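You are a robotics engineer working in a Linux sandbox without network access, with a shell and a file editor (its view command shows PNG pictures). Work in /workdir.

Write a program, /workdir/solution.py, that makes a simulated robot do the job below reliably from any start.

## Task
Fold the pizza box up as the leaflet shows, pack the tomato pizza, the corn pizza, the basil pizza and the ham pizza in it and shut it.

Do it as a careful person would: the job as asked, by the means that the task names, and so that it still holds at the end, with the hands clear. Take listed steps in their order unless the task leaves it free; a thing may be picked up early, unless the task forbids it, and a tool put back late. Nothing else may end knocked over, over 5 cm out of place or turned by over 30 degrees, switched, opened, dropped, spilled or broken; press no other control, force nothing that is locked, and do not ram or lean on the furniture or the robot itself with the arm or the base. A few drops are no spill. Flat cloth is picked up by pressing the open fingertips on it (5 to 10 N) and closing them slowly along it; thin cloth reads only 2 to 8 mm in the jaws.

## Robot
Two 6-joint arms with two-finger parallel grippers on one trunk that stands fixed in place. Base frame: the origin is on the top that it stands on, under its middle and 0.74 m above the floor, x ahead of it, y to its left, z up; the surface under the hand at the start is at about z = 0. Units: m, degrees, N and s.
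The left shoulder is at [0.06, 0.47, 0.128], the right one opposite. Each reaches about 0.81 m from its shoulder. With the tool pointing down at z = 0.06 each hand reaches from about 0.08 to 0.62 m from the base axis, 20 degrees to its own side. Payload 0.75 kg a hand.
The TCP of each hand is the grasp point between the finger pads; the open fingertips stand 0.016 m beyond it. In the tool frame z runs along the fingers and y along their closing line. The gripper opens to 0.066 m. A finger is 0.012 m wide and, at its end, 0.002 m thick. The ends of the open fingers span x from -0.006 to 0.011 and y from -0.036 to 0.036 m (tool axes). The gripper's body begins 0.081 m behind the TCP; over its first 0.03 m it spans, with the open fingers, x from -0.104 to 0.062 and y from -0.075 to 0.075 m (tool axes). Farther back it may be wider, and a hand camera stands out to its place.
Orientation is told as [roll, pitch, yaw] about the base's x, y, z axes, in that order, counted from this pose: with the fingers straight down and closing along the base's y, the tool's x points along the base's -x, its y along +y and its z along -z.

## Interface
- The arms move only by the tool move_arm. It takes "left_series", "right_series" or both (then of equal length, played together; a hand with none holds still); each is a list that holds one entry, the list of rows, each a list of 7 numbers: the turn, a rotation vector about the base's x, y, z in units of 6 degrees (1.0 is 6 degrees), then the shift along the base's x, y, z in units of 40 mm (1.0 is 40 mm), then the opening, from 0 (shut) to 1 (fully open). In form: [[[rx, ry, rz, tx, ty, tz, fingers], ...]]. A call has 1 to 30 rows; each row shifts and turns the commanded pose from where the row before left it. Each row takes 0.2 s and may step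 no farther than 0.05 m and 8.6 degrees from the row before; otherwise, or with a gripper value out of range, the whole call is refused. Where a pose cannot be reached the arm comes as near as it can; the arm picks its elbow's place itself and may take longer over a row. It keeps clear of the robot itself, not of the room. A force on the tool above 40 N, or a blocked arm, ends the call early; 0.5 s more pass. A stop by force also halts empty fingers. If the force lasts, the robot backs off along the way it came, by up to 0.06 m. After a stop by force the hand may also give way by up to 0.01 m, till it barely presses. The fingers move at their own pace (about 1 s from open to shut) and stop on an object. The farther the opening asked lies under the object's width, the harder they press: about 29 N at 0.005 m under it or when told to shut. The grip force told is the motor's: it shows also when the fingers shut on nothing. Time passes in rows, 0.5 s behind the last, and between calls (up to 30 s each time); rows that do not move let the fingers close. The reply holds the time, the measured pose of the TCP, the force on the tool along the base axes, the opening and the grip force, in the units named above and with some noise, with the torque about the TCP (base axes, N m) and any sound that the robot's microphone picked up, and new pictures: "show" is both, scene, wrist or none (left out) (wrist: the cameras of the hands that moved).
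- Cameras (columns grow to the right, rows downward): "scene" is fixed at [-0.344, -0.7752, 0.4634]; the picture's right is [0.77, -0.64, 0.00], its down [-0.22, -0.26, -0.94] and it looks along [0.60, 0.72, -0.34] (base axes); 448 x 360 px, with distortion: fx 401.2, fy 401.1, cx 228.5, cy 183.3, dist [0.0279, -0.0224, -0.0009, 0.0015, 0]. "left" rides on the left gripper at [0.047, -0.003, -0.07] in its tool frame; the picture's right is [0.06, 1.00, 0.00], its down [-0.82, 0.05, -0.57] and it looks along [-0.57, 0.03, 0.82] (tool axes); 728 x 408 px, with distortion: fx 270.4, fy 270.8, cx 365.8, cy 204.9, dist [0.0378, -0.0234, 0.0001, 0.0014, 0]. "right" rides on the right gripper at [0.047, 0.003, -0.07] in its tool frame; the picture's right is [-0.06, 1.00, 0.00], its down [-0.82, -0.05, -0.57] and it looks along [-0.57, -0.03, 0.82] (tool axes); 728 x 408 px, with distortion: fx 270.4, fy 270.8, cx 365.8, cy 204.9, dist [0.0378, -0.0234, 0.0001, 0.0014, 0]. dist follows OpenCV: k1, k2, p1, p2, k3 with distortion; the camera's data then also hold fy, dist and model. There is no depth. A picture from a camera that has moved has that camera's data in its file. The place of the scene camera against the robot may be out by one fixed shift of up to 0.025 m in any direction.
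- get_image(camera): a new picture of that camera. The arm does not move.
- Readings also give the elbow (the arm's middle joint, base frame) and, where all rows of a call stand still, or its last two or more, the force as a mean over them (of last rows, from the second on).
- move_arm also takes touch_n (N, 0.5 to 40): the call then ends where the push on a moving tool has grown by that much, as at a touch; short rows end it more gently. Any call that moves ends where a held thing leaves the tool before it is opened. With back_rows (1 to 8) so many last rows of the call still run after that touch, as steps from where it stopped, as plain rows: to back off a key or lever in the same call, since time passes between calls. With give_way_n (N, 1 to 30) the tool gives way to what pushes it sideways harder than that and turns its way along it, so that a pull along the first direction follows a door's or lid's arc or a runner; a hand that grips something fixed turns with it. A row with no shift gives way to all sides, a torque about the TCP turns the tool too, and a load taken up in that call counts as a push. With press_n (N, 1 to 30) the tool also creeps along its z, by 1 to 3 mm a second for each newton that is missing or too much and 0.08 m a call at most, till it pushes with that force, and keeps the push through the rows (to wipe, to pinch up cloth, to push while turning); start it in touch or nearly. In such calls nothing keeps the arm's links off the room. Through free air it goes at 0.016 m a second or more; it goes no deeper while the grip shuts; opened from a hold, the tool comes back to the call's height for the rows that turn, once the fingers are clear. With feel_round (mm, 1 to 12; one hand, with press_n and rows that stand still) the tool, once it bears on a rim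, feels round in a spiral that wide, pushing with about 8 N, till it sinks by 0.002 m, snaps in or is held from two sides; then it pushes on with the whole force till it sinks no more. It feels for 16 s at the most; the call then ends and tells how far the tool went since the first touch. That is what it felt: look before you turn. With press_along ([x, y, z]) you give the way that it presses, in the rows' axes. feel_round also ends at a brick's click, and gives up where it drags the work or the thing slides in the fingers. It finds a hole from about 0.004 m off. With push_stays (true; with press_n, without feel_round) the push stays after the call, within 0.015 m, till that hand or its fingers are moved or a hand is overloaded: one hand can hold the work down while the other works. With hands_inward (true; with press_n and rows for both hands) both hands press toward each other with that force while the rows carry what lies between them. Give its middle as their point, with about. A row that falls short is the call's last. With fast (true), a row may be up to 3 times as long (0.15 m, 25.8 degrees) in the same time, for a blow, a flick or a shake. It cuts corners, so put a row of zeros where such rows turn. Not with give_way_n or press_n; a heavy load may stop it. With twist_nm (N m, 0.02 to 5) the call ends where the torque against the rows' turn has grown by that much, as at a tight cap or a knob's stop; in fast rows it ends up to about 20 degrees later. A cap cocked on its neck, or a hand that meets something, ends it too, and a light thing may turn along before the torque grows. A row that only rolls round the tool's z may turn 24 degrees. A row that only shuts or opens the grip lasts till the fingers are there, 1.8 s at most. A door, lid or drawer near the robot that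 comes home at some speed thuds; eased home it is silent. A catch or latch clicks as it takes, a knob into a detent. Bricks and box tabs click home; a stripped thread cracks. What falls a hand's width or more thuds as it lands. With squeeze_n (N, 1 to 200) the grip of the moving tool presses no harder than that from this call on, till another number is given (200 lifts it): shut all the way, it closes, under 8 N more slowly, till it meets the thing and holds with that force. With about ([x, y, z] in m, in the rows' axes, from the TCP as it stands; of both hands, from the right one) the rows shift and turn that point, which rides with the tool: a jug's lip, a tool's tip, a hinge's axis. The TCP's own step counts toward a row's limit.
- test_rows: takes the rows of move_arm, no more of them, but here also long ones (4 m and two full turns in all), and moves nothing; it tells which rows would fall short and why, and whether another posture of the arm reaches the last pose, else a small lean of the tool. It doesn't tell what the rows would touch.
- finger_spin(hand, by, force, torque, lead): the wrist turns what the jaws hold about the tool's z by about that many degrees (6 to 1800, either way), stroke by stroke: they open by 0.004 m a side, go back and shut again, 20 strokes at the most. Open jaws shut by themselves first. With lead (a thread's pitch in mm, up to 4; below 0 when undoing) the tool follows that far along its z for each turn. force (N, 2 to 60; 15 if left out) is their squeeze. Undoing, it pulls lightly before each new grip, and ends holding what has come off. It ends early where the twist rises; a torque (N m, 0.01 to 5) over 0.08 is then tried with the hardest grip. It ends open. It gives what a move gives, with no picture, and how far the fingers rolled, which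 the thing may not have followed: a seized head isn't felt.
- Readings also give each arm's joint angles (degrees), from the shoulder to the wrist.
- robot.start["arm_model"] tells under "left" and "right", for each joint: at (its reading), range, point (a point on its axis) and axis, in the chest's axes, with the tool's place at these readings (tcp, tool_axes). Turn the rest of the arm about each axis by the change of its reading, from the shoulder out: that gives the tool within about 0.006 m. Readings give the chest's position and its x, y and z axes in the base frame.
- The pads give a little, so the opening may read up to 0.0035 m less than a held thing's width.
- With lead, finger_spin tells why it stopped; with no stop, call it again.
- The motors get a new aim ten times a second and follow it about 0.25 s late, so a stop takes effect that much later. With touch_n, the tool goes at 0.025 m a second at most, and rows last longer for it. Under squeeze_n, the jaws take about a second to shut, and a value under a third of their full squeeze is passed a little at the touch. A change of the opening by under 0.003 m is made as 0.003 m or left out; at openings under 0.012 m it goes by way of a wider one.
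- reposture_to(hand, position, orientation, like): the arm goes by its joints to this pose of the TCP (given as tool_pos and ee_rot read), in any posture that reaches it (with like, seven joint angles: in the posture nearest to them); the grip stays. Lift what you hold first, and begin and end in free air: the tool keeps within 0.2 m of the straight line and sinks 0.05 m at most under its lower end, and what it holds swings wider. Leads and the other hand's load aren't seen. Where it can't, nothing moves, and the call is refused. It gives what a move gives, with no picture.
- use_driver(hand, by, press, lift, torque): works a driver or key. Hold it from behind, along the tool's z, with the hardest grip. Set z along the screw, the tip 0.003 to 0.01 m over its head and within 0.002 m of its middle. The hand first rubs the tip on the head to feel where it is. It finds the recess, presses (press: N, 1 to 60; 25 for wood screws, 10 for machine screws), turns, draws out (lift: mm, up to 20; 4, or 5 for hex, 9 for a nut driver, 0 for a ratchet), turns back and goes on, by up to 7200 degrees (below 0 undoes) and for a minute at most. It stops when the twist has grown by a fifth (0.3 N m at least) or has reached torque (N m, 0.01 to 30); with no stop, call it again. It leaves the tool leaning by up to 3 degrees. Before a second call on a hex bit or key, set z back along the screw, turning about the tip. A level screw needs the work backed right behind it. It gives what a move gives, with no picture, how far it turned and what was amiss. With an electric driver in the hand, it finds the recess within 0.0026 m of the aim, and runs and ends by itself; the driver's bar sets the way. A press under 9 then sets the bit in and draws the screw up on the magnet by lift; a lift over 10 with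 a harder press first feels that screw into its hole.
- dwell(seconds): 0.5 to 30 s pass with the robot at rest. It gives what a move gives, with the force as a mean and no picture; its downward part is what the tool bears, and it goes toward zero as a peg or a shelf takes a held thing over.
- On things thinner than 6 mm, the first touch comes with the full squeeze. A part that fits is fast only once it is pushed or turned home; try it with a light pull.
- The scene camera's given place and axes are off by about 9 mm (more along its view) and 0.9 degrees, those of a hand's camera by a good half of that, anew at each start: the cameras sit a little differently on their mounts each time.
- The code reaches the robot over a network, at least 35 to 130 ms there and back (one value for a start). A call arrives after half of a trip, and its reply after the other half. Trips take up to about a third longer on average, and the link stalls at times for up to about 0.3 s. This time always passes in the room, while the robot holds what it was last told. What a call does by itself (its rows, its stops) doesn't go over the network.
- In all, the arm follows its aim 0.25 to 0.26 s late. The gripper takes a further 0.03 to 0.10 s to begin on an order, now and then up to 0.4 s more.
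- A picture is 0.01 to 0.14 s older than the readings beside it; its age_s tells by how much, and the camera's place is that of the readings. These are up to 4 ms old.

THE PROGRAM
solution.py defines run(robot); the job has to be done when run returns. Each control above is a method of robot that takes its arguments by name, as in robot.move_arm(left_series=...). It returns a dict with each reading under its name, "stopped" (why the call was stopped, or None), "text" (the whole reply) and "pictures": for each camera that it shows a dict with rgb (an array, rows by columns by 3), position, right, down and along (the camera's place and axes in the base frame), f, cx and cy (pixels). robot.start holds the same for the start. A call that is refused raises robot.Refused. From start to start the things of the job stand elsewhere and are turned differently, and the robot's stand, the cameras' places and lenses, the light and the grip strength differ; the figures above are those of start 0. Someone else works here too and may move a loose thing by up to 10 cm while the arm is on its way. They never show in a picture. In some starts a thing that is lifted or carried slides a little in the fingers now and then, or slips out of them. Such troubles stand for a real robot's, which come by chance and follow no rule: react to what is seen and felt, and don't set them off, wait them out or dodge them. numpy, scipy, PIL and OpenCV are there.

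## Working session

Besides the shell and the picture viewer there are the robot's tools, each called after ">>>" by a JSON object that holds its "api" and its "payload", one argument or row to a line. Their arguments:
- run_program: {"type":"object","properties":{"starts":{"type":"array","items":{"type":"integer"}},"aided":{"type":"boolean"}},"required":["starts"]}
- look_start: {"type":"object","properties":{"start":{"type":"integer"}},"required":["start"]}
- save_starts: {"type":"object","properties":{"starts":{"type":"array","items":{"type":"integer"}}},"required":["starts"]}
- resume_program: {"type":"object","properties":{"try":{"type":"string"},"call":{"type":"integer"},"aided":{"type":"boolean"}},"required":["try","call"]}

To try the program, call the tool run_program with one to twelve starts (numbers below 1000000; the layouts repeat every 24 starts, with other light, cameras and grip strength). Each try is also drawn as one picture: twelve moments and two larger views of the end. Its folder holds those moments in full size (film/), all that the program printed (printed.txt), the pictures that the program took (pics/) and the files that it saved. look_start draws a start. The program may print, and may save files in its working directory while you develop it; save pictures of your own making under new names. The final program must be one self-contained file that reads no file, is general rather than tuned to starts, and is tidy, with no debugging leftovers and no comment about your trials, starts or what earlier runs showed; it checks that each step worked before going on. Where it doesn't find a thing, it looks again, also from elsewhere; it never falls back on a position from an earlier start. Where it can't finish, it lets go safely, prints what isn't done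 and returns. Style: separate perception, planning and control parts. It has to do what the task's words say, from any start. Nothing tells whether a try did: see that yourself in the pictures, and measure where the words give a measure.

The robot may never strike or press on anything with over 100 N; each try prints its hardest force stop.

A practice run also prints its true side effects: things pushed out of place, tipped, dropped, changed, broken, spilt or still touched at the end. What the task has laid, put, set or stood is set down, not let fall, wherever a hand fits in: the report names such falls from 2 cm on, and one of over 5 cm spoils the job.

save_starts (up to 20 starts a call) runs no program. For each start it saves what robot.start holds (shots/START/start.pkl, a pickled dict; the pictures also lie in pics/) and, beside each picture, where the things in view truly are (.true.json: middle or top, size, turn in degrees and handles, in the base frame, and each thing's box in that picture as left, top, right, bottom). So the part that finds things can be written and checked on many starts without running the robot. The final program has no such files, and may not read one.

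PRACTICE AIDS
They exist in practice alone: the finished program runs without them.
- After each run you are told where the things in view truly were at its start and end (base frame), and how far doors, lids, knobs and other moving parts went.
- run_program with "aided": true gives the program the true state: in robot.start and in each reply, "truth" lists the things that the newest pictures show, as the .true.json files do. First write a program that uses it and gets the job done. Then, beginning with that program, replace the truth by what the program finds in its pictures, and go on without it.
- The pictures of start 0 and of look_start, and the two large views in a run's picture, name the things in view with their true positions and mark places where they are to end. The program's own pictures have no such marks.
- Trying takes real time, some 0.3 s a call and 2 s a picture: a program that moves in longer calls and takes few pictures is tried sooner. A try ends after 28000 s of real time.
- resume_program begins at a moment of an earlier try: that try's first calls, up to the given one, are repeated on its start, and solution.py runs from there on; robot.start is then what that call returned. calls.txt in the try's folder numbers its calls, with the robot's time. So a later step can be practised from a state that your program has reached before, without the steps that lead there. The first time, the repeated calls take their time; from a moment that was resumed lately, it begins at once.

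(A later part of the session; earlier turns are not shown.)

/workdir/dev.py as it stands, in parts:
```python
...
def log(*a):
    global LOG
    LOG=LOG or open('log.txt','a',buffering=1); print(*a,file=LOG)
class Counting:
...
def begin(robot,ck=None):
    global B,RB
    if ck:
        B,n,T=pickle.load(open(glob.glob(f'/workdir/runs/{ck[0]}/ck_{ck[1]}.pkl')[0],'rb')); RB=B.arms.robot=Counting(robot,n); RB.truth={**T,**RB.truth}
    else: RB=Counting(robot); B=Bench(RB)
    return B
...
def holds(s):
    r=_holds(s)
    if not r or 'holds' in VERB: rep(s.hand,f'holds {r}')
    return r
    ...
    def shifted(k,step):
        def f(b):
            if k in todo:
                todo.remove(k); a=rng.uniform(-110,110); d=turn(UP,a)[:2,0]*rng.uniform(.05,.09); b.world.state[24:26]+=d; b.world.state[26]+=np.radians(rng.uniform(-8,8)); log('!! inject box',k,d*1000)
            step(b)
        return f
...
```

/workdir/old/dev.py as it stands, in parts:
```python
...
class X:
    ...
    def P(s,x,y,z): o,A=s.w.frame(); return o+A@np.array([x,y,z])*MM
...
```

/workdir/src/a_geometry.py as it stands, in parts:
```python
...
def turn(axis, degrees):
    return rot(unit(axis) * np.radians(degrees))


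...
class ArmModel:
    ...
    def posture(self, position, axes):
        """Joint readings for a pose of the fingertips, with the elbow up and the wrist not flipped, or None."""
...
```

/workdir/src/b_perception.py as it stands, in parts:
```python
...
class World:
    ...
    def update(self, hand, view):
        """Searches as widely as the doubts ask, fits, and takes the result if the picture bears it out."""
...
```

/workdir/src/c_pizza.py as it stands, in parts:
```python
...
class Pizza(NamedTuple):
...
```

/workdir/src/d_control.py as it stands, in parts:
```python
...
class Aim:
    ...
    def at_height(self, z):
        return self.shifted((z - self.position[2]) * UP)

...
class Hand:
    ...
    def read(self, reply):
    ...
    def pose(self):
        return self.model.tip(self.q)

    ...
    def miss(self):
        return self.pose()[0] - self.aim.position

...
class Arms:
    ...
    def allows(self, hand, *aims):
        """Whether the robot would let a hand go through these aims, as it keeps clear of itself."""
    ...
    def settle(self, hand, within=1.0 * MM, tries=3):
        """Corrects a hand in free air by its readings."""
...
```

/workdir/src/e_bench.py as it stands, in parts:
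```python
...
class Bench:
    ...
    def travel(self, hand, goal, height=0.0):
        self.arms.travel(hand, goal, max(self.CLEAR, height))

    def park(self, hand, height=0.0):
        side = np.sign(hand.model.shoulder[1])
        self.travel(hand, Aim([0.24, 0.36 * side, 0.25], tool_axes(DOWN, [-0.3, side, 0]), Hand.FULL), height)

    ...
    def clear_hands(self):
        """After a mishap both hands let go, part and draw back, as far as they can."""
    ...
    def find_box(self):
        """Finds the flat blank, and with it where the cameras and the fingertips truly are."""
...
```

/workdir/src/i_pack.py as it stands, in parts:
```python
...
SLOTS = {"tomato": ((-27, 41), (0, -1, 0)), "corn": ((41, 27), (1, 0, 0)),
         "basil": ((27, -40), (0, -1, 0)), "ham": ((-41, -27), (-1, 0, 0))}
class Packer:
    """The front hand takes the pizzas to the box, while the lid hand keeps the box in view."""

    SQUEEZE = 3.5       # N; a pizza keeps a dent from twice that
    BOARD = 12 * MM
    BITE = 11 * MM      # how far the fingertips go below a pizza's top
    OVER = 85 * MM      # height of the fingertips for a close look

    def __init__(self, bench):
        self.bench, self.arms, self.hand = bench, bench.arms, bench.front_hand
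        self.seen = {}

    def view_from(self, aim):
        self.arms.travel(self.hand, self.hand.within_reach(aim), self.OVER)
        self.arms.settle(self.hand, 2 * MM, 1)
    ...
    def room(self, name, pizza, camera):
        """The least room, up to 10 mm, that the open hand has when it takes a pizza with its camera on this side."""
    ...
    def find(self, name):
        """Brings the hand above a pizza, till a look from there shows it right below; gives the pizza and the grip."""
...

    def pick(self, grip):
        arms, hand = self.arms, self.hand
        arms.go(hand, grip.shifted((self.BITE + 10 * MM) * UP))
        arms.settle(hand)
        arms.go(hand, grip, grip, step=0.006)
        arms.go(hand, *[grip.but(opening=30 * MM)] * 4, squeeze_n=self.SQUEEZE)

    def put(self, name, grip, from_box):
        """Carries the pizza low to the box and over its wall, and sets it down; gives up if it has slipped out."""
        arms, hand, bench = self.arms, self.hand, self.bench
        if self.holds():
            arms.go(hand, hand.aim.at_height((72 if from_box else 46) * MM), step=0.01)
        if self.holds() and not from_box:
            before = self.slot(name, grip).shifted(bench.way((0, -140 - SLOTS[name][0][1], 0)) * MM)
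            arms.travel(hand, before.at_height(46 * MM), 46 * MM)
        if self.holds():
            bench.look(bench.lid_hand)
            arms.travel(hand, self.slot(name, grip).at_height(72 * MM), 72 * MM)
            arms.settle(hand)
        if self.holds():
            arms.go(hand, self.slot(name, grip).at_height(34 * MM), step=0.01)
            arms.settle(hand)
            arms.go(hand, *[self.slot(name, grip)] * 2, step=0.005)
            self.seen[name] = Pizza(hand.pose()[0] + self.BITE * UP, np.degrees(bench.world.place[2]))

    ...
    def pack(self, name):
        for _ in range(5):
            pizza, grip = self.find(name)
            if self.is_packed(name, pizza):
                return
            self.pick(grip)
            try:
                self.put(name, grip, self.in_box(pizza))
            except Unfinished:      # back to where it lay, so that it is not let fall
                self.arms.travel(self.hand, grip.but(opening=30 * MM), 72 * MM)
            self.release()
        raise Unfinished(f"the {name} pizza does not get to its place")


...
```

```bash
cd /workdir && cat src/z_run.py; cat dev.py; sed -n 20,206p src/e_bench.py
```

```text
# =============================================================== the job

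STEPS = (
    ("find the box", Bench.find_box),
    ("fold the side walls", fold_side_walls),
    ("fold the front ears", fold_front_ears),
    ("crease the inner wall", crease_inner_wall),
    ("roll the front wall over", roll_front_wall),
    ("fold the back ears", fold_back_ears),
    ("crease the lid's flap and wings", crease_lid),
    ("raise the back wall", raise_back_wall),
    ("pack the pizzas", pack_pizzas),
    ("shut the lid", shut_lid),
)


def run(robot):
    bench = Bench(robot)
    for number, (_, step) in enumerate(STEPS):
        for _ in range(3):
            try:
                step(bench)
                break
            except (Unfinished, ValueError, cv2.error) as trouble:
                reason = trouble
                bench.clear_hands()
        else:
            print(f"Stopped, because {reason}. Not done: {', '.join(what for what, _ in STEPS[number:])}.")
            return
    print("The box is folded, holds the four pizzas and is shut.")
"""development harness (not part of the solution)"""
import pickle,glob,os,sys,time,traceback
for _f in sorted(glob.glob('/workdir/src/*.py')): exec(compile(open(_f).read(),_f,'exec'))
np.set_printoptions(suppress=True,linewidth=200,precision=1)
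LOG=None; B=None; RB=None; K=[0]; VERB=set(); FAILS=[0]
def log(*a):
    global LOG
    LOG=LOG or open('log.txt','a',buffering=1); print(*a,file=LOG)
class Counting:
    def __init__(s,robot,n=0): s.r=robot; s.n=n; s.start=robot.start; s.Refused=robot.Refused; s.truth={}; s.fresh={}; s.see(robot.start)
    def see(s,r):
        if r.get('pictures'):
            s.fresh={t['name'].replace('pizza box ',''):t for t in r.get('truth') or []}; s.truth.update(s.fresh)
    def __getattr__(s,k):
        def f(**kw):
            r=getattr(s.r,k)(**kw); s.n+=1; s.see(r)
            odd=[l for l in r['text'].split('\n') if not l.startswith(('left_','right_','time','chest','left joints','right joints','taken'))]
            if not r.get('stopped'): odd=[l for l in odd if not l.startswith('stops so far')]
            odd=' | '.join(odd).replace('; the commanded pose is now the measured one','')
            if odd and 'left the tool' not in odd and (k!='test_rows' or 'short' in odd): log('  [call %d]'%s.n,odd[:260])
            return r
        return f
def nm(k):
    a,b=('far','near') if B.lid_side>0 else ('near','far')
    return k.replace('right',a).replace('left',b).replace(' side',' wall').replace('lid wing','wing')
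def short(n): return ''.join(w[0] for w in n.split()) if n not in('lid','far wing','near wing','front wall','back wall') else {'lid':'lid','far wing':'fwg','near wing':'nwg','front wall':'FW','back wall':'BW'}[n]
def tangles(): return {nm(k):round(t['now']) for k,t in RB.fresh.items() if 'now' in t}
def boxerr():
    b=RB.fresh.get('pizza box')
    return '' if not b else f"err {(B.local(np.array(b['centre']))-[0,0,2]).round().astype(int)} {(b['yaw']+90-np.degrees(B.world.state[26])+180)%360-180:.0f}"+(f" TILT {b['tilt']}" if b['tilt'] else '')
def show(pic,name,tag,view=None):
    im=np.ascontiguousarray(pic['rgb'][...,::-1]).copy()
    if view is not None:
        try:
            for p in box_edges(view,B.world.frame(),B.world.angles)[2]: cv2.circle(im,tuple(np.round(p).astype(int)),1,(0,0,255),-1)
        except Exception: pass
    if name!='scene': im=im[::-1,::-1].copy()
    cv2.putText(im,f'{K[0]} {tag}',(5,20),0,.6,(0,255,255),2); cv2.imwrite(f's{K[0]:03d}.jpg',im); K[0]+=1
def who(h): return 'F' if h is B.front_hand else 'L'
def rep(h,tag=''):
    p,R=h.pose(); A=B.world.frame()[1]
    log('   ',tag,who(h),'tip',B.local(p),'miss',h.miss()@A*1000,np.degrees(rotvec(R@h.aim.axes.T))@A,'w',round(h.opening*1000,1),h.grip,'f',h.force@A)
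def snap(h,tag='',only=''):
    name=h if isinstance(h,str) else h.name; pic=B.arms.picture(name); show(pic,name,tag)
    log('   snap',K[0]-1,tag,' '.join(f'{short(n)}={v}' for n,v in tangles().items() if v),boxerr()); return pic
_observe=World.observe
def observe(w,hand,pic,wary=False):
    if w is not B.world: r=_observe(w,hand,pic,wary); log('    rate',r,w.merit,round(w.angle('front wall'))); return r
    pickle.dump((w,hand.name,pic,RB.fresh,B.lid_side),open(f'look{K[0]:03d}.pkl','wb')); t=time.time(); r=_observe(w,hand,pic,wary); t=time.time()-t
    show(pic,hand.name,'ok' if r else 'FAIL',w.view(hand,pic)); T=tangles()
    log(f' look {K[0]-1} c{RB.n}',who(hand),'' if r else 'FAIL',(w.state[24:26]*1000).round().astype(int),round(np.degrees(w.state[26]*B.lid_side)-90),boxerr(),
        ' '.join(f"{short(n)}={round(w.angle(n))}"+(f'/{T[n]}' if n in T and abs(T[n]-w.angle(n))>1.5 else '') for n in Box.NAMES if n in T and (abs(T[n])>1 or abs(w.angle(n))>1.5)),f'{t:.1f}s' if t>3 else '')
    FAILS[0]+=not r
    if FAILS[0]>4: raise RuntimeError('too many failed looks')
    return r
World.observe=observe
_fm=fit_mount
def fit_mount(shots):
    m,q=_fm(shots); log(' mount',(m[0]-shots[0][0].position)*1000,np.degrees(rotvec(m[1]@shots[0][0].axes.T)),round(q,2)); return m,q
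_sp=search_place
def search_place(view,place,angles,radius,degrees,*a):
    r=_sp(view,place,angles,radius,degrees,*a)
    if degrees>40: log(' search',r[0]*[1000,1000,57.3],round(r[1],1))
    return r
_touched=World.touched
def touched(w,h,lever,height):
    z=h.pose()[0][2]; _touched(w,h,lever,height); log('    touch dz',round((h.pose()[0][2]-z)*1000,1))
World.touched=touched
def traced(cls,name):
    f=getattr(cls,name)
    def g(s,*a,**k):
        r=f(s,*a,**k)
        if 'stroke' in VERB or name=='close': rep(s.hand,f'{name} d={s.inset:.0f} slip={s.slip():.0f} end={s.last_opening():.0f}')
        return r
    setattr(cls,name,g)
for _n in ('set_down','draw_up','close'): traced(Stroke,_n)
def save(name):
    B.arms.robot=None; pickle.dump((B,RB.n,RB.truth),open(f'ck_{name}.pkl','wb')); B.arms.robot=RB; log('== checkpoint',name,'call',RB.n)
def begin(robot,ck=None):
    global B,RB
    if ck:
        B,n,T=pickle.load(open(glob.glob(f'/workdir/runs/{ck[0]}/ck_{ck[1]}.pkl')[0],'rb')); RB=B.arms.robot=Counting(robot,n); RB.truth={**T,**RB.truth}
    else: RB=Counting(robot); B=Bench(RB)
    return B
def resync():
    T={}
    for c in ('scene','left','right'): B.arms.picture(c); T.update(RB.fresh)
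    A={nm(k):t['now'] for k,t in T.items() if 'now' in t}; b=T['pizza box']; odd={n:(round(B.world.angle(n)),round(v)) for n,v in A.items() if abs(B.world.angle(n)-v)>4}
    for n in odd: B.world.expect(n,A[n],2)
    e=np.array(b['centre'][:2])-B.world.place[:2]; log('resync',odd,e*1000,'unseen',[n for n in Box.NAMES[1:] if n not in A])
    if np.abs(e).max()>.006: B.world.loosen(.006,2,[*b['centre'][:2],(np.radians(b['yaw']+90)+np.pi)%(2*np.pi)-np.pi])
    for h in B.arms.hands.values(): h.read(RB.r.start); h.was_halted=True
def job(robot,ck=None,last=99,then=None,first=None):
    begin(robot,ck); first=first or (int(ck[1])+1 if ck else 0)
    if ck: resync()
    try:
        for k,(what,step) in list(enumerate(STEPS))[first:last+1]:
            log('##',k,what); step(B); save(k)
        if then: then(B)
    except Exception as e: log('!! FAILED',repr(e),'call',RB.n); log([f'{f.name}:{f.lineno}' for f in traceback.extract_tb(e.__traceback__)]); print('FAILED',repr(e))
def watched(cls,names,cam=lambda s:B.lid_hand):
    for name in names:
        def mk(f,name):
            def g(s,*a,**k):
                r=f(s,*a,**k); rep(B.front_hand,name); 
                if name in('seat_tabs','leave'): rep(B.lid_hand,name)
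                snap(cam(s),name); return r
            return g
        setattr(cls,name,mk(getattr(cls,name),name))
_fp=find_pizza
def find_pizza(view,name,middle,reach):
    p=_fp(view,name,middle,reach)
    if reach<.13:
        t=RB.fresh.get(name+' pizza'); im=view.rgb.clip(0,255).astype(np.uint8); pickle.dump((view,name,middle,t),open(f'pz{K[0]:03d}.pkl','wb'))
        if p:
            c=p.middle+np.array([[1,1,0],[1,-1,0],[-1,-1,0],[-1,1,0]])*.028@turn(UP,p.heading).T; cv2.polylines(im,[np.round(view.project(c)).astype(np.int32)],True,(0,255,255),1)
        show({'rgb':im},'h',name)
        log(f' pizza {K[0]-1} c{RB.n}',name,None if p is None else (f"at {B.local(p.middle).round()} score {fit_square(view,*p)[0]:.2f}"+('' if not t else f" err {((p.middle-t['centre']-[0,0,.008])*1000).round()} {(p.heading-t['yaw']+45)%90-45:.0f} tilt {t['tilt']}")))
    return p
_holds=Packer.holds
def holds(s):
    r=_holds(s)
    if not r or 'holds' in VERB: rep(s.hand,f'holds {r}')
    return r
Packer.holds=holds

def full(robot):
    """the real run(), with logs"""
    global STEPS,RB
    RB=Counting(robot); t0=time.time(); init=Bench.__init__
    def note(s,r): global B; init(s,r); B=s
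    Bench.__init__=note
    def wrap(k,what,step):
        def f(b):
            FAILS[0]=-8; log('##',k,what,'call',RB.n,'t',round(time.time()-t0))
            try: step(b)
            except Exception as e: log('!! FAILED',repr(e),'call',RB.n,[f'{f.name}:{f.lineno}' for f in traceback.extract_tb(e.__traceback__)][1:]); raise
            save(k)
        return f
    STEPS=[(w,wrap(k,w,s)) for k,(w,s) in enumerate(STEPS)]
    try: run_job(RB)
    except Exception as e: print('CRASH',repr(e))
    B.arms.robot=RB; log('end call',RB.n,'t',round(time.time()-t0)); snap('scene','end')
run_job=run

def faulty(robot):
    """full(), with injected slips and wrong beliefs"""
    global STEPS
    rng=np.random.default_rng(int(abs(robot.start['left_tool_pos'][0])*1e4+abs(robot.start['right_tool_pos'][1])*1e6))
    plan=dict(zip(SLOTS,rng.permutation(['lift','way','before','over','moved','way'])))
    put,holds,find=Packer.put,Packer.holds,Packer.find; S={}
    def put2(s,name,grip,fb): S.update(n=0,name=name,grip=grip); return put(s,name,grip,fb)
    def holds2(s):
        S['n']+=1; f=plan.get(S['name'])
        if {'lift':2,'way':2,'before':3,'over':4}.get(f)==S['n']:
            plan.pop(S['name'])
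            if f=='way':
                before=s.slot(S['name'],S['grip']).shifted(B.way((0,-140-SLOTS[S['name']][0][1],0))*MM).at_height(.046)
                s.arms.travel(s.hand,s.hand.aim.but(position=s.hand.aim.position+(before.position-s.hand.aim.position)*rng.uniform(.2,.8)),.046)
            a=s.hand.aim; log('!! inject',f,S['name'],'at',B.local(a.position).round(),'call',RB.n); s.arms.go(s.hand,*[a.but(opening=.062)]*3); s.arms.go(s.hand,*[a]*4)
        return holds(s)
    def find2(s,name):
        if plan.get(name)=='moved':
            plan.pop(name)
            if name not in s.seen: s.survey(name)
            d=turn(UP,rng.uniform(0,360))[:,0]*rng.uniform(.05,.1); p=s.seen[name]; s.seen[name]=Pizza(p.middle+d,p.heading); log('!! inject moved',name,d*1000)
        return find(s,name)
    Packer.put,Packer.holds,Packer.find=put2,holds2,find2
    def shifted(k,step):
        def f(b):
            if k in todo:
                todo.remove(k); a=rng.uniform(-110,110); d=turn(UP,a)[:2,0]*rng.uniform(.05,.09); b.world.state[24:26]+=d; b.world.state[26]+=np.radians(rng.uniform(-8,8)); log('!! inject box',k,d*1000)
            step(b)
        return f
    todo=list(rng.choice([1,2,3,4,5,6,7,8,9],2,replace=False)); STEPS=[(w,shifted(k,s)) for k,(w,s) in enumerate(STEPS)]
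    full(robot)


class Bench:
    """The two hands at the box. Places are in mm and, like directions, in the box's frame."""

    CLEAR = 0.11        # height of the fingertips at which a hand crosses over the box's walls
    MAST = 0.068        # radius of the mast's foot, with some room to spare

    def __init__(self, robot):
        self.arms = Arms(robot)
        self.world = World(self.arms.hands)
        self.lid_hand = self.front_hand = None
        self.lid_side = 0       # sign of the base's y toward the lid

    # ---- places

    def way(self, direction):
        return self.world.frame()[1] @ np.array(direction, float)

    def local(self, position):
        origin, axes = self.world.frame()
        return (position - origin) @ axes / MM

    def aim(self, place, fingers, camera, opening=66, push=(0, 0, 0)):
        return Aim(self.world.frame()[0] + self.way(place) * MM, tool_axes(self.way(fingers), self.way(camera)),
                   opening * MM, self.way(push))

    def panel(self, name, folds=None):
        """Matrix and shift of a panel, with some creases at other angles than they have now."""
        angles = [np.radians((folds or {}).get(crease, self.world.angle(crease))) for crease in Box.NAMES]
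        mats, shifts = panel_poses(angles, (np.zeros(3), np.eye(3)))
        return mats[Box.NAMES.index(name)], shifts[Box.NAMES.index(name)] / MM

    def on_panel(self, name, flat, folds=None):
        mat, shift = self.panel(name, folds)
        return mat @ flat + shift

    def side(self, hand):
        """Sign of the box's y toward a hand's shoulder."""
        return 1 if hand is self.lid_hand else -1

    # ---- moves in free air

    def travel(self, hand, goal, height=0.0):
        self.arms.travel(hand, goal, max(self.CLEAR, height))

    def park(self, hand, height=0.0):
        side = np.sign(hand.model.shoulder[1])
        self.travel(hand, Aim([0.24, 0.36 * side, 0.25], tool_axes(DOWN, [-0.3, side, 0]), Hand.FULL), height)

    def let_go(self, hand):
        """Takes the load off a hand wherever it is, opens it a little and draws it back along its fingers."""
        position, axes = hand.pose()
        free = Aim(position, axes, min(Hand.FULL, hand.opening + 12 * MM))
        hand.aim, hand.aim_q, hand.bias = free.but(opening=hand.aim.opening), hand.q, np.zeros(6)
        back = unit(UP - axes[:, 2]) * max(20 * MM, self.CLEAR - position[2])
        self.arms.go(hand, free, free, free.shifted(back), step=0.012)

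    def clear_hands(self):
        """After a mishap both hands let go, part and draw back, as far as they can."""
        hands = list(self.arms.hands.values())
        for hand in hands:
            with suppress(Unfinished):
                self.let_go(hand)
        for hand in hands:
            with suppress(Unfinished):
                if hand.pose()[0][2] > 0.09:
                    self.arms.go(hand, hand.aim.shifted([0, 0.05 * np.sign(hand.model.shoulder[1]), 0]))
        for height in (0.22, 0.22, 0.0):
            for hand in hands[:]:
                with suppress(Unfinished):
                    self.park(hand, height)
                    hands.remove(hand)
        self.world.loosen(10 * MM, 4)

    # ---- looking

    def look(self, hand, wary=False):
        return self.world.observe(hand, self.arms.picture(hand.name), wary)

    def look_from(self, hand, spot, height=0.0, wary=False):
        self.travel(hand, hand.within_reach(spot), height)
        return self.look(hand, wary)

    def vantage(self, x, y, camera, high=135):
        """A pose from which the camera looks steeply down."""
        return self.aim((x, y, high), 0.3 * np.array(camera) + DOWN, camera)

    def overview(self, hand, out=130, high=170):
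        return self.vantage(0, out * self.side(hand), (0, self.side(hand), 0), high)

    def inspect(self, hand, spot, height=0.0):
        """Looks at the box from a spot that goes with it; goes after the box if it has moved.

        Where a look fails, the hand looks from higher up and then from beside the spot."""
        failed = 0
        for _ in range(7):
            goal, aside = spot(), self.way((8 * failed * (-1) ** failed, 0, 8 * failed)) * MM
            if not self.look_from(hand, goal.shifted(aside), height, wary=failed > 1):
                wider = self.overview(hand, 130, 170).shifted(2 * aside)
                self.look_from(hand, wider, max(0.17, height), wary=failed > 0)
                failed += 1
            elif np.linalg.norm(spot().position - goal.position) < 25 * MM:
                return
        raise Unfinished("the box is not to be seen")

    def judge(self, hand, spot, likely, other, odds, height=0.0):
        """Of two guesses at some creases believes the likely one, unless a look favours the other by these odds."""
        world = self.world
        self.travel(hand, hand.within_reach(spot), height)
        picture = self.arms.picture(hand.name)
        kept = odds * world.rate(hand, picture, likely) >= world.rate(hand, picture, other)
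        world.believe(likely if kept else other)
        return kept

    def find_box(self):
        """Finds the flat blank, and with it where the cameras and the fingertips truly are."""
        self.world.loosen(0.03, 8, self.rough_place())
        self.lid_side = np.sign(np.sin(self.world.place[2]))
        self.lid_hand, self.front_hand = list(self.arms.hands.values())[::int(self.lid_side)]
        for hand in (self.lid_hand, self.front_hand):
            side = self.side(hand)
            self.find_camera(hand)
            self.inspect(hand, lambda: self.overview(hand))
            for x, lean, camera in ((0.19, 0.1, (-1, 1)), (0.21, -0.2, (1, 0.6))):
                y = self.lid_side * side
                spot = Aim([x, self.world.place[1] + 0.11 * y, 0.12],
                           tool_axes([lean, 0, -1], [camera[0], camera[1] * y, 0]), Hand.FULL)
                self.look_from(hand, spot)
            self.park(hand)

    def rough_place(self):
        """Both hands look over the table, from elsewhere if need be, till one place of the blank stands out."""
        for x, y, z in ((0.2, 0.26, 0.2), (0.22, 0.18, 0.25), (0.16, 0.34, 0.28)):
            views = []
            for hand in self.arms.hands.values():
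                side = np.sign(hand.model.shoulder[1])
                hand.aim = hand.aim.but(opening=Hand.FULL)
                self.arms.restart(hand, hand.model.posture(np.array([x, y * side, z]), from_rpy([0, 20, -70 * side])))
                picture = self.arms.picture(hand.name)
                hand.white = table_colour(picture)
                views.append(View(picture, hand.white))
            finds = [[search_place(view, [0.2, 0.08 * side, side * np.pi / 2], self.world.angles, 0.12, 42)
                      for view in views] for side in (1, -1)]
            worse, better = sorted(finds, key=lambda find: find[0][1] + find[1][1])
            place, score = max(better, key=lambda find: find[1])
            if score > 15 and score > 1.3 * max(find[1] for find in worse):
                return place
        raise Unfinished("the flat box is not to be seen")

    def find_camera(self, hand):
        """Measures how a hand's camera sits, by the outline of the fingers against the card."""
        best = 0
        for out in (110, 150, 70):
            spot, shots = hand.within_reach(self.overview(hand, out, 130)), []
            self.travel(hand, spot)
            for opening in (Hand.FULL / 2, Hand.FULL):
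                self.arms.go(hand, *[spot.but(opening=opening)] * 4)
                view, (position, axes) = View(self.arms.picture(hand.name), hand.white), hand.pose()
                mount = (shots[0][0].position, shots[0][0].axes) if shots else ((view.position - position) @ axes,
                                                                              axes.T @ view.axes)
                shots.append((view.at(*mount), hand.opening))
            mount, quality = fit_mount(shots)
            if quality > best:
                hand.mount, best = mount, quality
            if best > 0.7:
                return
        if best < 0.4:
            raise Unfinished(f"the {hand.name} camera does not show its fingers")

    # ---- holding and moving the box

    @staticmethod
    def holds_card(hand):
        return hand.opening > 0.9 * MM

    def hold(self, hand, y, newtons=20):
        """Presses the box's bottom down with both fingertips."""
        side = self.side(hand)
        touch = self.aim((0, y, 3), (0, -0.55 * side, -1), (0, side, 0))
        self.travel(hand, touch.shifted(10 * MM * UP))
        self.arms.go(hand, touch, touch.but(push=-newtons * UP), step=0.005)

    def unhold(self, hand):
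        free = hand.aim.but(push=(0, 0, 0))
        self.arms.go(hand, free, free.at_height(self.CLEAR))
```

```bash
cd /workdir && python3 - <<'EOF'
p='src/i_pack.py'; s=open(p).read()
s=s.replace('''    SQUEEZE = 3.5       # N; a pizza keeps a dent from twice that
    BOARD = 12 * MM
    BITE = 11 * MM      # how far the fingertips go below a pizza's top
''','''    SQUEEZE = 3.0       # N; soft food keeps a dent from about 7 N on
    BOARD = 12 * MM
    BITE = 15 * MM      # how far the fingertips go below a pizza's top, so that they cannot ride up onto it
''')
s=s.replace('''    def pick(self, grip):
        arms, hand = self.arms, self.hand
        arms.go(hand, grip.shifted((self.BITE + 10 * MM) * UP))
        arms.settle(hand)
        arms.go(hand, grip, grip, step=0.006)
        arms.go(hand, *[grip.but(opening=30 * MM)] * 4, squeeze_n=self.SQUEEZE)
''','''    def feel_ground(self, aim):
        """Lowers the open hand step by step till a fingertip stands on something, and gives that height."""
        hand = self.hand
        for _ in range(8):
            before = hand.pose()[0][2]
            self.arms.go(hand, aim, aim, step=0.006)
            if before - hand.pose()[0][2] < 1.5 * MM < hand.miss()[2]:
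                break
            aim = aim.shifted(-2.5 * MM * UP)
        return hand.pose()[0][2]

    def pick(self, grip):
        """Closes the fingers on a pizza just clear of what it lies on."""
        arms, hand = self.arms, self.hand
        arms.go(hand, grip.shifted((self.BITE + 10 * MM) * UP))
        arms.settle(hand)
        grip = grip.at_height(self.feel_ground(grip.shifted(2 * MM * UP)) + Pizza.HEIGHT - self.BITE)
        arms.go(hand, grip, grip)
        arms.settle(hand)
        arms.go(hand, *[grip.but(opening=30 * MM)] * 6, squeeze_n=self.SQUEEZE)
''')
s=s.replace("(72 if from_box else 46)","(68 if from_box else 42)").replace("at_height(46 * MM), 46 * MM","at_height(42 * MM), 42 * MM").replace("at_height(72 * MM), 72 * MM","at_height(68 * MM), 68 * MM").replace("at_height(34 * MM)","at_height(30 * MM)").replace("grip.but(opening=30 * MM), 72 * MM","grip.but(opening=30 * MM), 68 * MM")
open(p,'w').write(s)
EOF
sed -n 95,160p src/i_pack.py
cat >> dev.py <<'EOF'

_feel,_pick,_release=Packer.feel_ground,Packer.pick,Packer.release
G={}
def feel(s,aim):
    n=RB.n; z=_feel(s,aim); G.update(z=z,exp=aim.position[2]-.004,n=RB.n-n,miss=s.hand.miss()[2],f=s.hand.force[2]); return z
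def pick(s,grip):
    _pick(s,grip); h=s.hand
    log(f"  pick c{RB.n} ground {G['z']*1000:.1f} (exp {G['exp']*1000:.0f}, {G['n']} steps, miss {G['miss']*1000:.1f} f {G['f']:.0f}) h {(h.pose()[0][2]-G['z'])*1000:.1f} side {np.linalg.norm(h.miss()[:2])*1000:.1f} w {h.opening*1000:.1f}/{h.grip}")
def release(s):
    h=s.hand; log(f"  release c{RB.n} z {h.pose()[0][2]*1000:.1f} miss {h.miss()[2]*1000:.1f} w {h.opening*1000:.1f}/{h.grip} fz {h.force[2]:.0f}"); _release(s)
Packer.feel_ground,Packer.pick,Packer.release=feel,pick,release
def grips(robot,rounds=3):
    """takes each pizza up and sets it down again, turned"""
    begin(robot); B.find_box(); P=Packer(B); A,h=B.arms,B.front_hand
    for k in range(rounds):
        for name in SLOTS:
            try:
                pizza,grip=P.find(name); P.pick(grip); z=h.aim.position[2]+MM
                A.go(h,h.aim.at_height(.05),step=.01); log(f'  lifted w {h.opening*1000:.1f}/{h.grip}')
                if P.holds():
                    goal=h.aim
                    for d in (90,-90):
                        a=h.aim.but(axes=turn(UP,d)@h.aim.axes); q=h.model.posture(a.position,a.axes)
                        if grip.axes[2,2]<-.995 and q is not None and abs(q[5])<2.6 and P.room(name,pizza,-a.axes[:,0])>.004 and P.room(name,pizza,a.axes[:,0])>.004 and A.allows(h,a,a.at_height(z)): goal=a; break
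                    A.travel(h,goal,.05); A.go(h,goal.at_height(z+.024),step=.01); A.settle(h); A.go(h,*[goal.at_height(z)]*2,step=.005)
                P.release()
            except Unfinished as e: log('!! FAILED',repr(e)); B.clear_hands()
    B.park(h)
EOF
cat > solution.py <<'EOF'
import sys; sys.path.insert(0,'/workdir')
import dev
def run(robot): dev.grips(robot)
EOF
python3 -c "import dev"; python3 mock.py | tail -3
```

```text
        return 40 * MM < self.hand.opening < 58 * MM

    def feel_ground(self, aim):
        """Lowers the open hand step by step till a fingertip stands on something, and gives that height."""
        hand = self.hand
        for _ in range(8):
            before = hand.pose()[0][2]
            self.arms.go(hand, aim, aim, step=0.006)
            if before - hand.pose()[0][2] < 1.5 * MM < hand.miss()[2]:
                break
            aim = aim.shifted(-2.5 * MM * UP)
        return hand.pose()[0][2]

    def pick(self, grip):
        """Closes the fingers on a pizza just clear of what it lies on."""
        arms, hand = self.arms, self.hand
        arms.go(hand, grip.shifted((self.BITE + 10 * MM) * UP))
        arms.settle(hand)
        grip = grip.at_height(self.feel_ground(grip.shifted(2 * MM * UP)) + Pizza.HEIGHT - self.BITE)
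        arms.go(hand, grip, grip)
        arms.settle(hand)
        arms.go(hand, *[grip.but(opening=30 * MM)] * 6, squeeze_n=self.SQUEEZE)

    def put(self, name, grip, from_box):
        """Carries the pizza low to the box and over its wall, and sets it down; gives up if it has slipped out."""
        arms, hand, bench = self.arms, self.hand, self.bench
        if self.holds():
            arms.go(hand, hand.aim.at_height((68 if from_box else 42) * MM), step=0.01)
        if self.holds() and not from_box:
            before = self.slot(name, grip).shifted(bench.way((0, -140 - SLOTS[name][0][1], 0)) * MM)
            arms.travel(hand, before.at_height(42 * MM), 42 * MM)
        if self.holds():
            bench.look(bench.lid_hand)
            arms.travel(hand, self.slot(name, grip).at_height(68 * MM), 68 * MM)
            arms.settle(hand)
        if self.holds():
            arms.go(hand, self.slot(name, grip).at_height(30 * MM), step=0.01)
            arms.settle(hand)
            arms.go(hand, *[self.slot(name, grip)] * 2, step=0.005)
            self.seen[name] = Pizza(hand.pose()[0] + self.BITE * UP, np.degrees(bench.world.place[2]))

    def release(self):
        arms, hand = self.arms, self.hand
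        hand.aim = hand.aim.but(opening=61 * MM)
        arms.go(hand, *[hand.aim] * 3)
        arms.go(hand, hand.aim.at_height(self.OVER), step=0.01)

    def is_packed(self, name, pizza):
        turned = (pizza.heading - np.degrees(self.bench.world.place[2]) + 45) % 90 - 45
        return np.abs(self.bench.local(pizza.middle)[:2] - SLOTS[name][0]).max() + 0.5 * abs(turned) < 8

    def pack(self, name):
        for _ in range(5):
            pizza, grip = self.find(name)
            if self.is_packed(name, pizza):
                return
            self.pick(grip)
            try:
                self.put(name, grip, self.in_box(pizza))
            except Unfinished:      # back to where it lay, so that it is not let fall
                self.arms.travel(self.hand, grip.but(opening=30 * MM), 68 * MM)
            self.release()
        raise Unfinished(f"the {name} pizza does not get to its place")


def pack_pizzas(bench):
Traceback (most recent call last):
  File "/workdir/mock.py", line 47, in <module>
    for b.step,(what,step) in enumerate(STEPS): step(b)
                                                ~~~~^^^
  File "/workdir/src/i_pack.py", line 163, in pack_pizzas
    packer.pack(name)
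    ~~~~~~~~~~~^^^^^^
  File "/workdir/src/i_pack.py", line 151, in pack
    self.pick(grip)
    ~~~~~~~~~^^^^^^
  File "/workdir/dev.py", line 183, in pick
    _pick(s,grip); h=s.hand
    ~~~~~^^^^^^^^
  File "/workdir/src/i_pack.py", line 113, in pick
    grip = grip.at_height(self.feel_ground(grip.shifted(2 * MM * UP)) + Pizza.HEIGHT - self.BITE)
                          ~~~~~~~~~~~~~~~~^^^^^^^^^^^^^^^^^^^^^^^^^^^
  File "/workdir/dev.py", line 181, in feel
    n=RB.n; z=_feel(s,aim); G.update(z=z,exp=aim.position[2]-.004,n=RB.n-n,miss=s.hand.miss()[2],f=s.hand.force[2]); return z
      ^^^^
AttributeError: 'NoneType' object has no attribute 'n'
```

>>> {"api": "run_program", "payload": {
  "starts": [209,184,185,186,187,188,189,190,191,192,194,195],
  "aided": true
}}

```text
start 209: the program ran to its end; ended at 465 s after 368 calls; force stops 0; side effects: none; picture: runs/116_start209/film.png
truly, at the start (base frame, m): pizza box middle [0.158, 0.129, 0.002], turned -9.0 degrees; tomato pizza middle [0.147, -0.221, 0.021], turned -63.0 degrees; corn pizza middle [0.185, -0.307, 0.021], turned 20.0 degrees; basil pizza middle [0.28, -0.265, 0.021], turned 116.0 degrees; ham pizza middle [0.243, -0.179, 0.021], turned -159.0 degrees; pizza box right front ear middle [0.251, -0.004, 0.002], turned to -0.0 degrees (shut 90.0, open 0.0); pizza box right side middle [0.269, 0.112, 0.002], turned to 0.0 degrees (shut 90.0, open 0.0); leaflet middle [0.436, 0.24, 0.133], turned -92.0 degrees; pizza box right back ear middle [0.286, 0.227, 0.002], turned to 0.0 degrees (shut 90.0, open 0.0); pizza box front wall middle [0.141, 0.013, 0.002], turned to -0.0 degrees (shut 90.0, open 0.0); pizza box wall top middle [0.136, -0.015, 0.002], turned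 to -0.0 degrees (shut 90.0, open 0.0); pizza box inner wall middle [0.132, -0.042, 0.002], turned to 0.0 degrees (shut 90.0, open 0.0); pizza box back wall middle [0.176, 0.244, 0.002], turned to -0.0 degrees (shut 90.0, open 0.0); wooden serving board middle [0.214, -0.243, 0.006], turned -66.0 degrees; pizza box right lid wing middle [0.293, 0.343, 0.002], turned to 0.0 degrees (shut 90.0, open 0.0); pizza box left side middle [0.048, 0.146, 0.002], turned to 0.0 degrees (shut 90.0, open 0.0)
truly, at the end (base frame, m): pizza box middle [0.158, 0.129, 0.002], turned -9.0 degrees; tomato pizza middle [0.149, -0.226, 0.021], turned -155.0 degrees; pizza box inside top [0.158, 0.131, 0.003], turned -9.0 degrees; corn pizza middle [0.186, -0.313, 0.021], turned -163.0 degrees; basil pizza middle [0.281, -0.267, 0.021], turned 24.0 degrees; ham pizza middle [0.243, -0.183, 0.021], turned 109.0 degrees; pizza box lid middle [0.192, 0.355, 0.002], turned to 0.0 degrees (shut 90.0, open 0.0); pizza box right lid wing middle [0.293, 0.343, 0.002], turned to 0.0 degrees (shut 90.0, open 0.0); pizza box lid flap middle [0.208, 0.46, 0.002], turned to 0.0 degrees (shut 90.0, open 0.0); wooden serving board middle [0.214, -0.243, 0.006], turned -66.0 degrees; leaflet middle [0.436, 0.24, 0.133], turned -92.0 degrees; pizza box back wall middle [0.176, 0.244, 0.002], turned to -0.0 degrees (shut 90.0, open 0.0); pizza box right back ear middle [0.286, 0.227, 0.002], turned to 0.0 degrees (shut 90.0, open 0.0); pizza box left lid wing middle [0.093, 0.373, 0.002], turned to 0.0 degrees (shut 90.0, open 0.0); pizza box left back ear middle [0.065, 0.261, 0.002], turned to 0.0 degrees (shut 90.0, open 0.0); pizza box right side middle [0.269, 0.112, 0.002], turned to 0.0 degrees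 (shut 90.0, open 0.0)
truly, parts that move: pizza box right front ear turns from 90 (shut) to 0 (open) degrees: -0 at the start, -0 to -0 on the way, -0 at the end; pizza box right side turns from 90 (shut) to 0 (open) degrees: 0 at the start, 0 to 0 on the way, 0 at the end; pizza box right back ear turns from 90 (shut) to 0 (open) degrees: 0 at the start, 0 to 0 on the way, 0 at the end; pizza box front wall turns from 90 (shut) to 0 (open) degrees: -0 at the start, -0 to -0 on the way, -0 at the end; pizza box wall top turns from 90 (shut) to 0 (open) degrees: -0 at the start, -0 to -0 on the way, -0 at the end; pizza box inner wall turns from 90 (shut) to 0 (open) degrees: 0 at the start, 0 to 0 on the way, 0 at the end; pizza box back wall turns from 90 (shut) to 0 (open) degrees: -0 at the start, -0 to -0 on the way, -0 at the end; pizza box right lid wing turns from 90 (shut) to 0 (open) degrees: 0 at the start, 0 to 0 on the way, 0 at the end

start 184: the program ran to its end; ended at 458 s after 353 calls; force stops 0; side effects: none; picture: runs/116_start184/film.png
truly, at the start (base frame, m): pizza box middle [0.173, 0.124, 0.002], turned -19.0 degrees; tomato pizza middle [0.069, -0.206, 0.021], turned -72.0 degrees; corn pizza middle [0.093, -0.297, 0.021], turned 11.0 degrees; basil pizza middle [0.194, -0.27, 0.021], turned 107.0 degrees; ham pizza middle [0.17, -0.179, 0.021], turned -168.0 degrees; pizza box lid flap middle [0.284, 0.441, 0.002], turned to 0.0 degrees (shut 90.0, open 0.0); pizza box right lid wing middle [0.345, 0.309, 0.002], turned to 0.0 degrees (shut 90.0, open 0.0); pizza box lid middle [0.248, 0.34, 0.002], turned to 0.0 degrees (shut 90.0, open 0.0); pizza box left lid wing middle [0.153, 0.376, 0.002],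 turned to 0.0 degrees (shut 90.0, open 0.0); wooden serving board middle [0.132, -0.238, 0.006], turned -75.0 degrees; pizza box right back ear middle [0.317, 0.197, 0.002], turned to 0.0 degrees (shut 90.0, open 0.0); pizza box back wall middle [0.212, 0.234, 0.002], turned to -0.0 degrees (shut 90.0, open 0.0); leaflet middle [0.445, 0.125, 0.133], turned -102.0 degrees; pizza box left back ear middle [0.106, 0.271, 0.002], turned to 0.0 degrees (shut 90.0, open 0.0)
truly, at the end (base frame, m): pizza box middle [0.173, 0.124, 0.002], turned -19.0 degrees; tomato pizza middle [0.065, -0.211, 0.021], turned -162.0 degrees; pizza box inside top [0.174, 0.126, 0.003], turned -19.0 degrees; corn pizza middle [0.089, -0.3, 0.021], turned -80.0 degrees; basil pizza middle [0.188, -0.261, 0.021], turned 15.0 degrees; ham pizza middle [0.171, -0.183, 0.021], turned 101.0 degrees; pizza box lid middle [0.248, 0.34, 0.002], turned to 0.0 degrees (shut 90.0, open 0.0); pizza box lid flap middle [0.284, 0.441, 0.002], turned to 0.0 degrees (shut 90.0, open 0.0); pizza box left lid wing middle [0.153, 0.376, 0.002], turned to 0.0 degrees (shut 90.0, open 0.0); pizza box right lid wing middle [0.345, 0.309, 0.002], turned to 0.0 degrees (shut 90.0, open 0.0); pizza box back wall middle [0.212, 0.234, 0.002], turned to -0.0 degrees (shut 90.0, open 0.0); wooden serving board middle [0.132, -0.237, 0.006], turned -75.0 degrees; pizza box left back ear middle [0.106, 0.271, 0.002], turned to 0.0 degrees (shut 90.0, open 0.0); pizza box right back ear middle [0.317, 0.197, 0.002], turned to 0.0 degrees (shut 90.0, open 0.0); leaflet middle [0.445, 0.125, 0.133], turned -102.0 degrees; pizza box left side middle [0.068, 0.161, 0.002], turned to 0.0 degrees (shut 90.0, open 0.0)
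truly, parts that move: pizza box lid flap turns from 90 (shut) to 0 (open) degrees: 0 at the start, 0 to 0 on the way, 0 at the end; pizza box right lid wing turns from 90 (shut) to 0 (open) degrees: 0 at the start, 0 to 0 on the way, 0 at the end; pizza box lid turns from 90 (shut) to 0 (open) degrees: 0 at the start, 0 to 0 on the way, 0 at the end; pizza box left lid wing turns from 90 (shut) to 0 (open) degrees: 0 at the start, 0 to 0 on the way, 0 at the end; pizza box right back ear turns from 90 (shut) to 0 (open) degrees: 0 at the start, 0 to 0 on the way, 0 at the end; pizza box back wall turns from 90 (shut) to 0 (open) degrees: -0 at the start, -0 to -0 on the way, -0 at the end; pizza box left back ear turns from 90 (shut) to 0 (open) degrees: 0 at the start, 0 to 0 on the way, 0 at the end; pizza box left side turns from 90 (shut) to 0 (open) degrees: 0 at the start, 0 to 0 on the way, 0 at the end

start 185: the program ran to its end; ended at 478 s after 372 calls; force stops 0; side effects: none; picture: runs/116_start185/film.png
truly, at the start (base frame, m): pizza box middle [0.158, 0.129, 0.002], turned -9.0 degrees; tomato pizza middle [0.147, -0.221, 0.021], turned -63.0 degrees; pizza box inside top [0.159, 0.131, 0.003], turned -9.0 degrees; corn pizza middle [0.185, -0.307, 0.021], turned 20.0 degrees; basil pizza middle [0.28, -0.266, 0.021], turned 116.0 degrees; ham pizza middle [0.243, -0.179, 0.021], turned -159.0 degrees; pizza box right front ear middle [0.251, -0.004, 0.002], turned to -0.0 degrees (shut 90.0, open 0.0); pizza box right side middle [0.269, 0.112, 0.002], turned to 0.0 degrees (shut 90.0, open 0.0); pizza box front wall middle [0.141, 0.013, 0.002], turned to -0.0 degrees (shut 90.0, open 0.0); pizza box wall top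 middle [0.136, -0.015, 0.002], turned to -0.0 degrees (shut 90.0, open 0.0); pizza box inner wall middle [0.132, -0.042, 0.002], turned to 0.0 degrees (shut 90.0, open 0.0); pizza box right back ear middle [0.286, 0.227, 0.002], turned to 0.0 degrees (shut 90.0, open 0.0); leaflet middle [0.436, 0.24, 0.133], turned -92.0 degrees; wooden serving board middle [0.214, -0.243, 0.006], turned -66.0 degrees; pizza box back wall middle [0.176, 0.244, 0.002], turned to -0.0 degrees (shut 90.0, open 0.0); pizza box left side middle [0.048, 0.146, 0.002], turned to 0.0 degrees (shut 90.0, open 0.0)
truly, at the end (base frame, m): pizza box middle [0.158, 0.129, 0.002], turned -9.0 degrees; tomato pizza middle [0.147, -0.221, 0.021], turned -154.0 degrees; pizza box inside top [0.159, 0.131, 0.003], turned -9.0 degrees; corn pizza middle [0.182, -0.309, 0.021], turned -70.0 degrees; basil pizza middle [0.278, -0.264, 0.021], turned 22.0 degrees; ham pizza middle [0.244, -0.183, 0.021], turned 108.0 degrees; pizza box lid middle [0.193, 0.355, 0.002], turned to 0.0 degrees (shut 90.0, open 0.0); pizza box right lid wing middle [0.293, 0.343, 0.002], turned to 0.0 degrees (shut 90.0, open 0.0); pizza box lid flap middle [0.209, 0.46, 0.002], turned to 0.0 degrees (shut 90.0, open 0.0); wooden serving board middle [0.214, -0.242, 0.006], turned -66.0 degrees; leaflet middle [0.436, 0.24, 0.133], turned -92.0 degrees; pizza box back wall middle [0.176, 0.244, 0.002], turned to -0.0 degrees (shut 90.0, open 0.0); pizza box right back ear middle [0.286, 0.227, 0.002], turned to 0.0 degrees (shut 90.0, open 0.0); pizza box left lid wing middle [0.093, 0.373, 0.002], turned to 0.0 degrees (shut 90.0, open 0.0); pizza box left back ear middle [0.066, 0.26, 0.002], turned to 0.0 degrees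 (shut 90.0, open 0.0); pizza box right side middle [0.269, 0.112, 0.002], turned to 0.0 degrees (shut 90.0, open 0.0)
truly, parts that move: pizza box right front ear turns from 90 (shut) to 0 (open) degrees: -0 at the start, -0 to -0 on the way, -0 at the end; pizza box right side turns from 90 (shut) to 0 (open) degrees: 0 at the start, 0 to 0 on the way, 0 at the end; pizza box front wall turns from 90 (shut) to 0 (open) degrees: -0 at the start, -0 to -0 on the way, -0 at the end; pizza box wall top turns from 90 (shut) to 0 (open) degrees: -0 at the start, -0 to -0 on the way, -0 at the end; pizza box inner wall turns from 90 (shut) to 0 (open) degrees: 0 at the start, 0 to 0 on the way, 0 at the end; pizza box right back ear turns from 90 (shut) to 0 (open) degrees: 0 at the start, 0 to 0 on the way, 0 at the end; pizza box back wall turns from 90 (shut) to 0 (open) degrees: -0 at the start, -0 to -0 on the way, -0 at the end; pizza box left side turns from 90 (shut) to 0 (open) degrees: 0 at the start, 0 to 0 on the way, 0 at the end

start 186: the program ran to its end; ended at 427 s after 355 calls; force stops 0; side effects: none; picture: runs/116_start186/film.png
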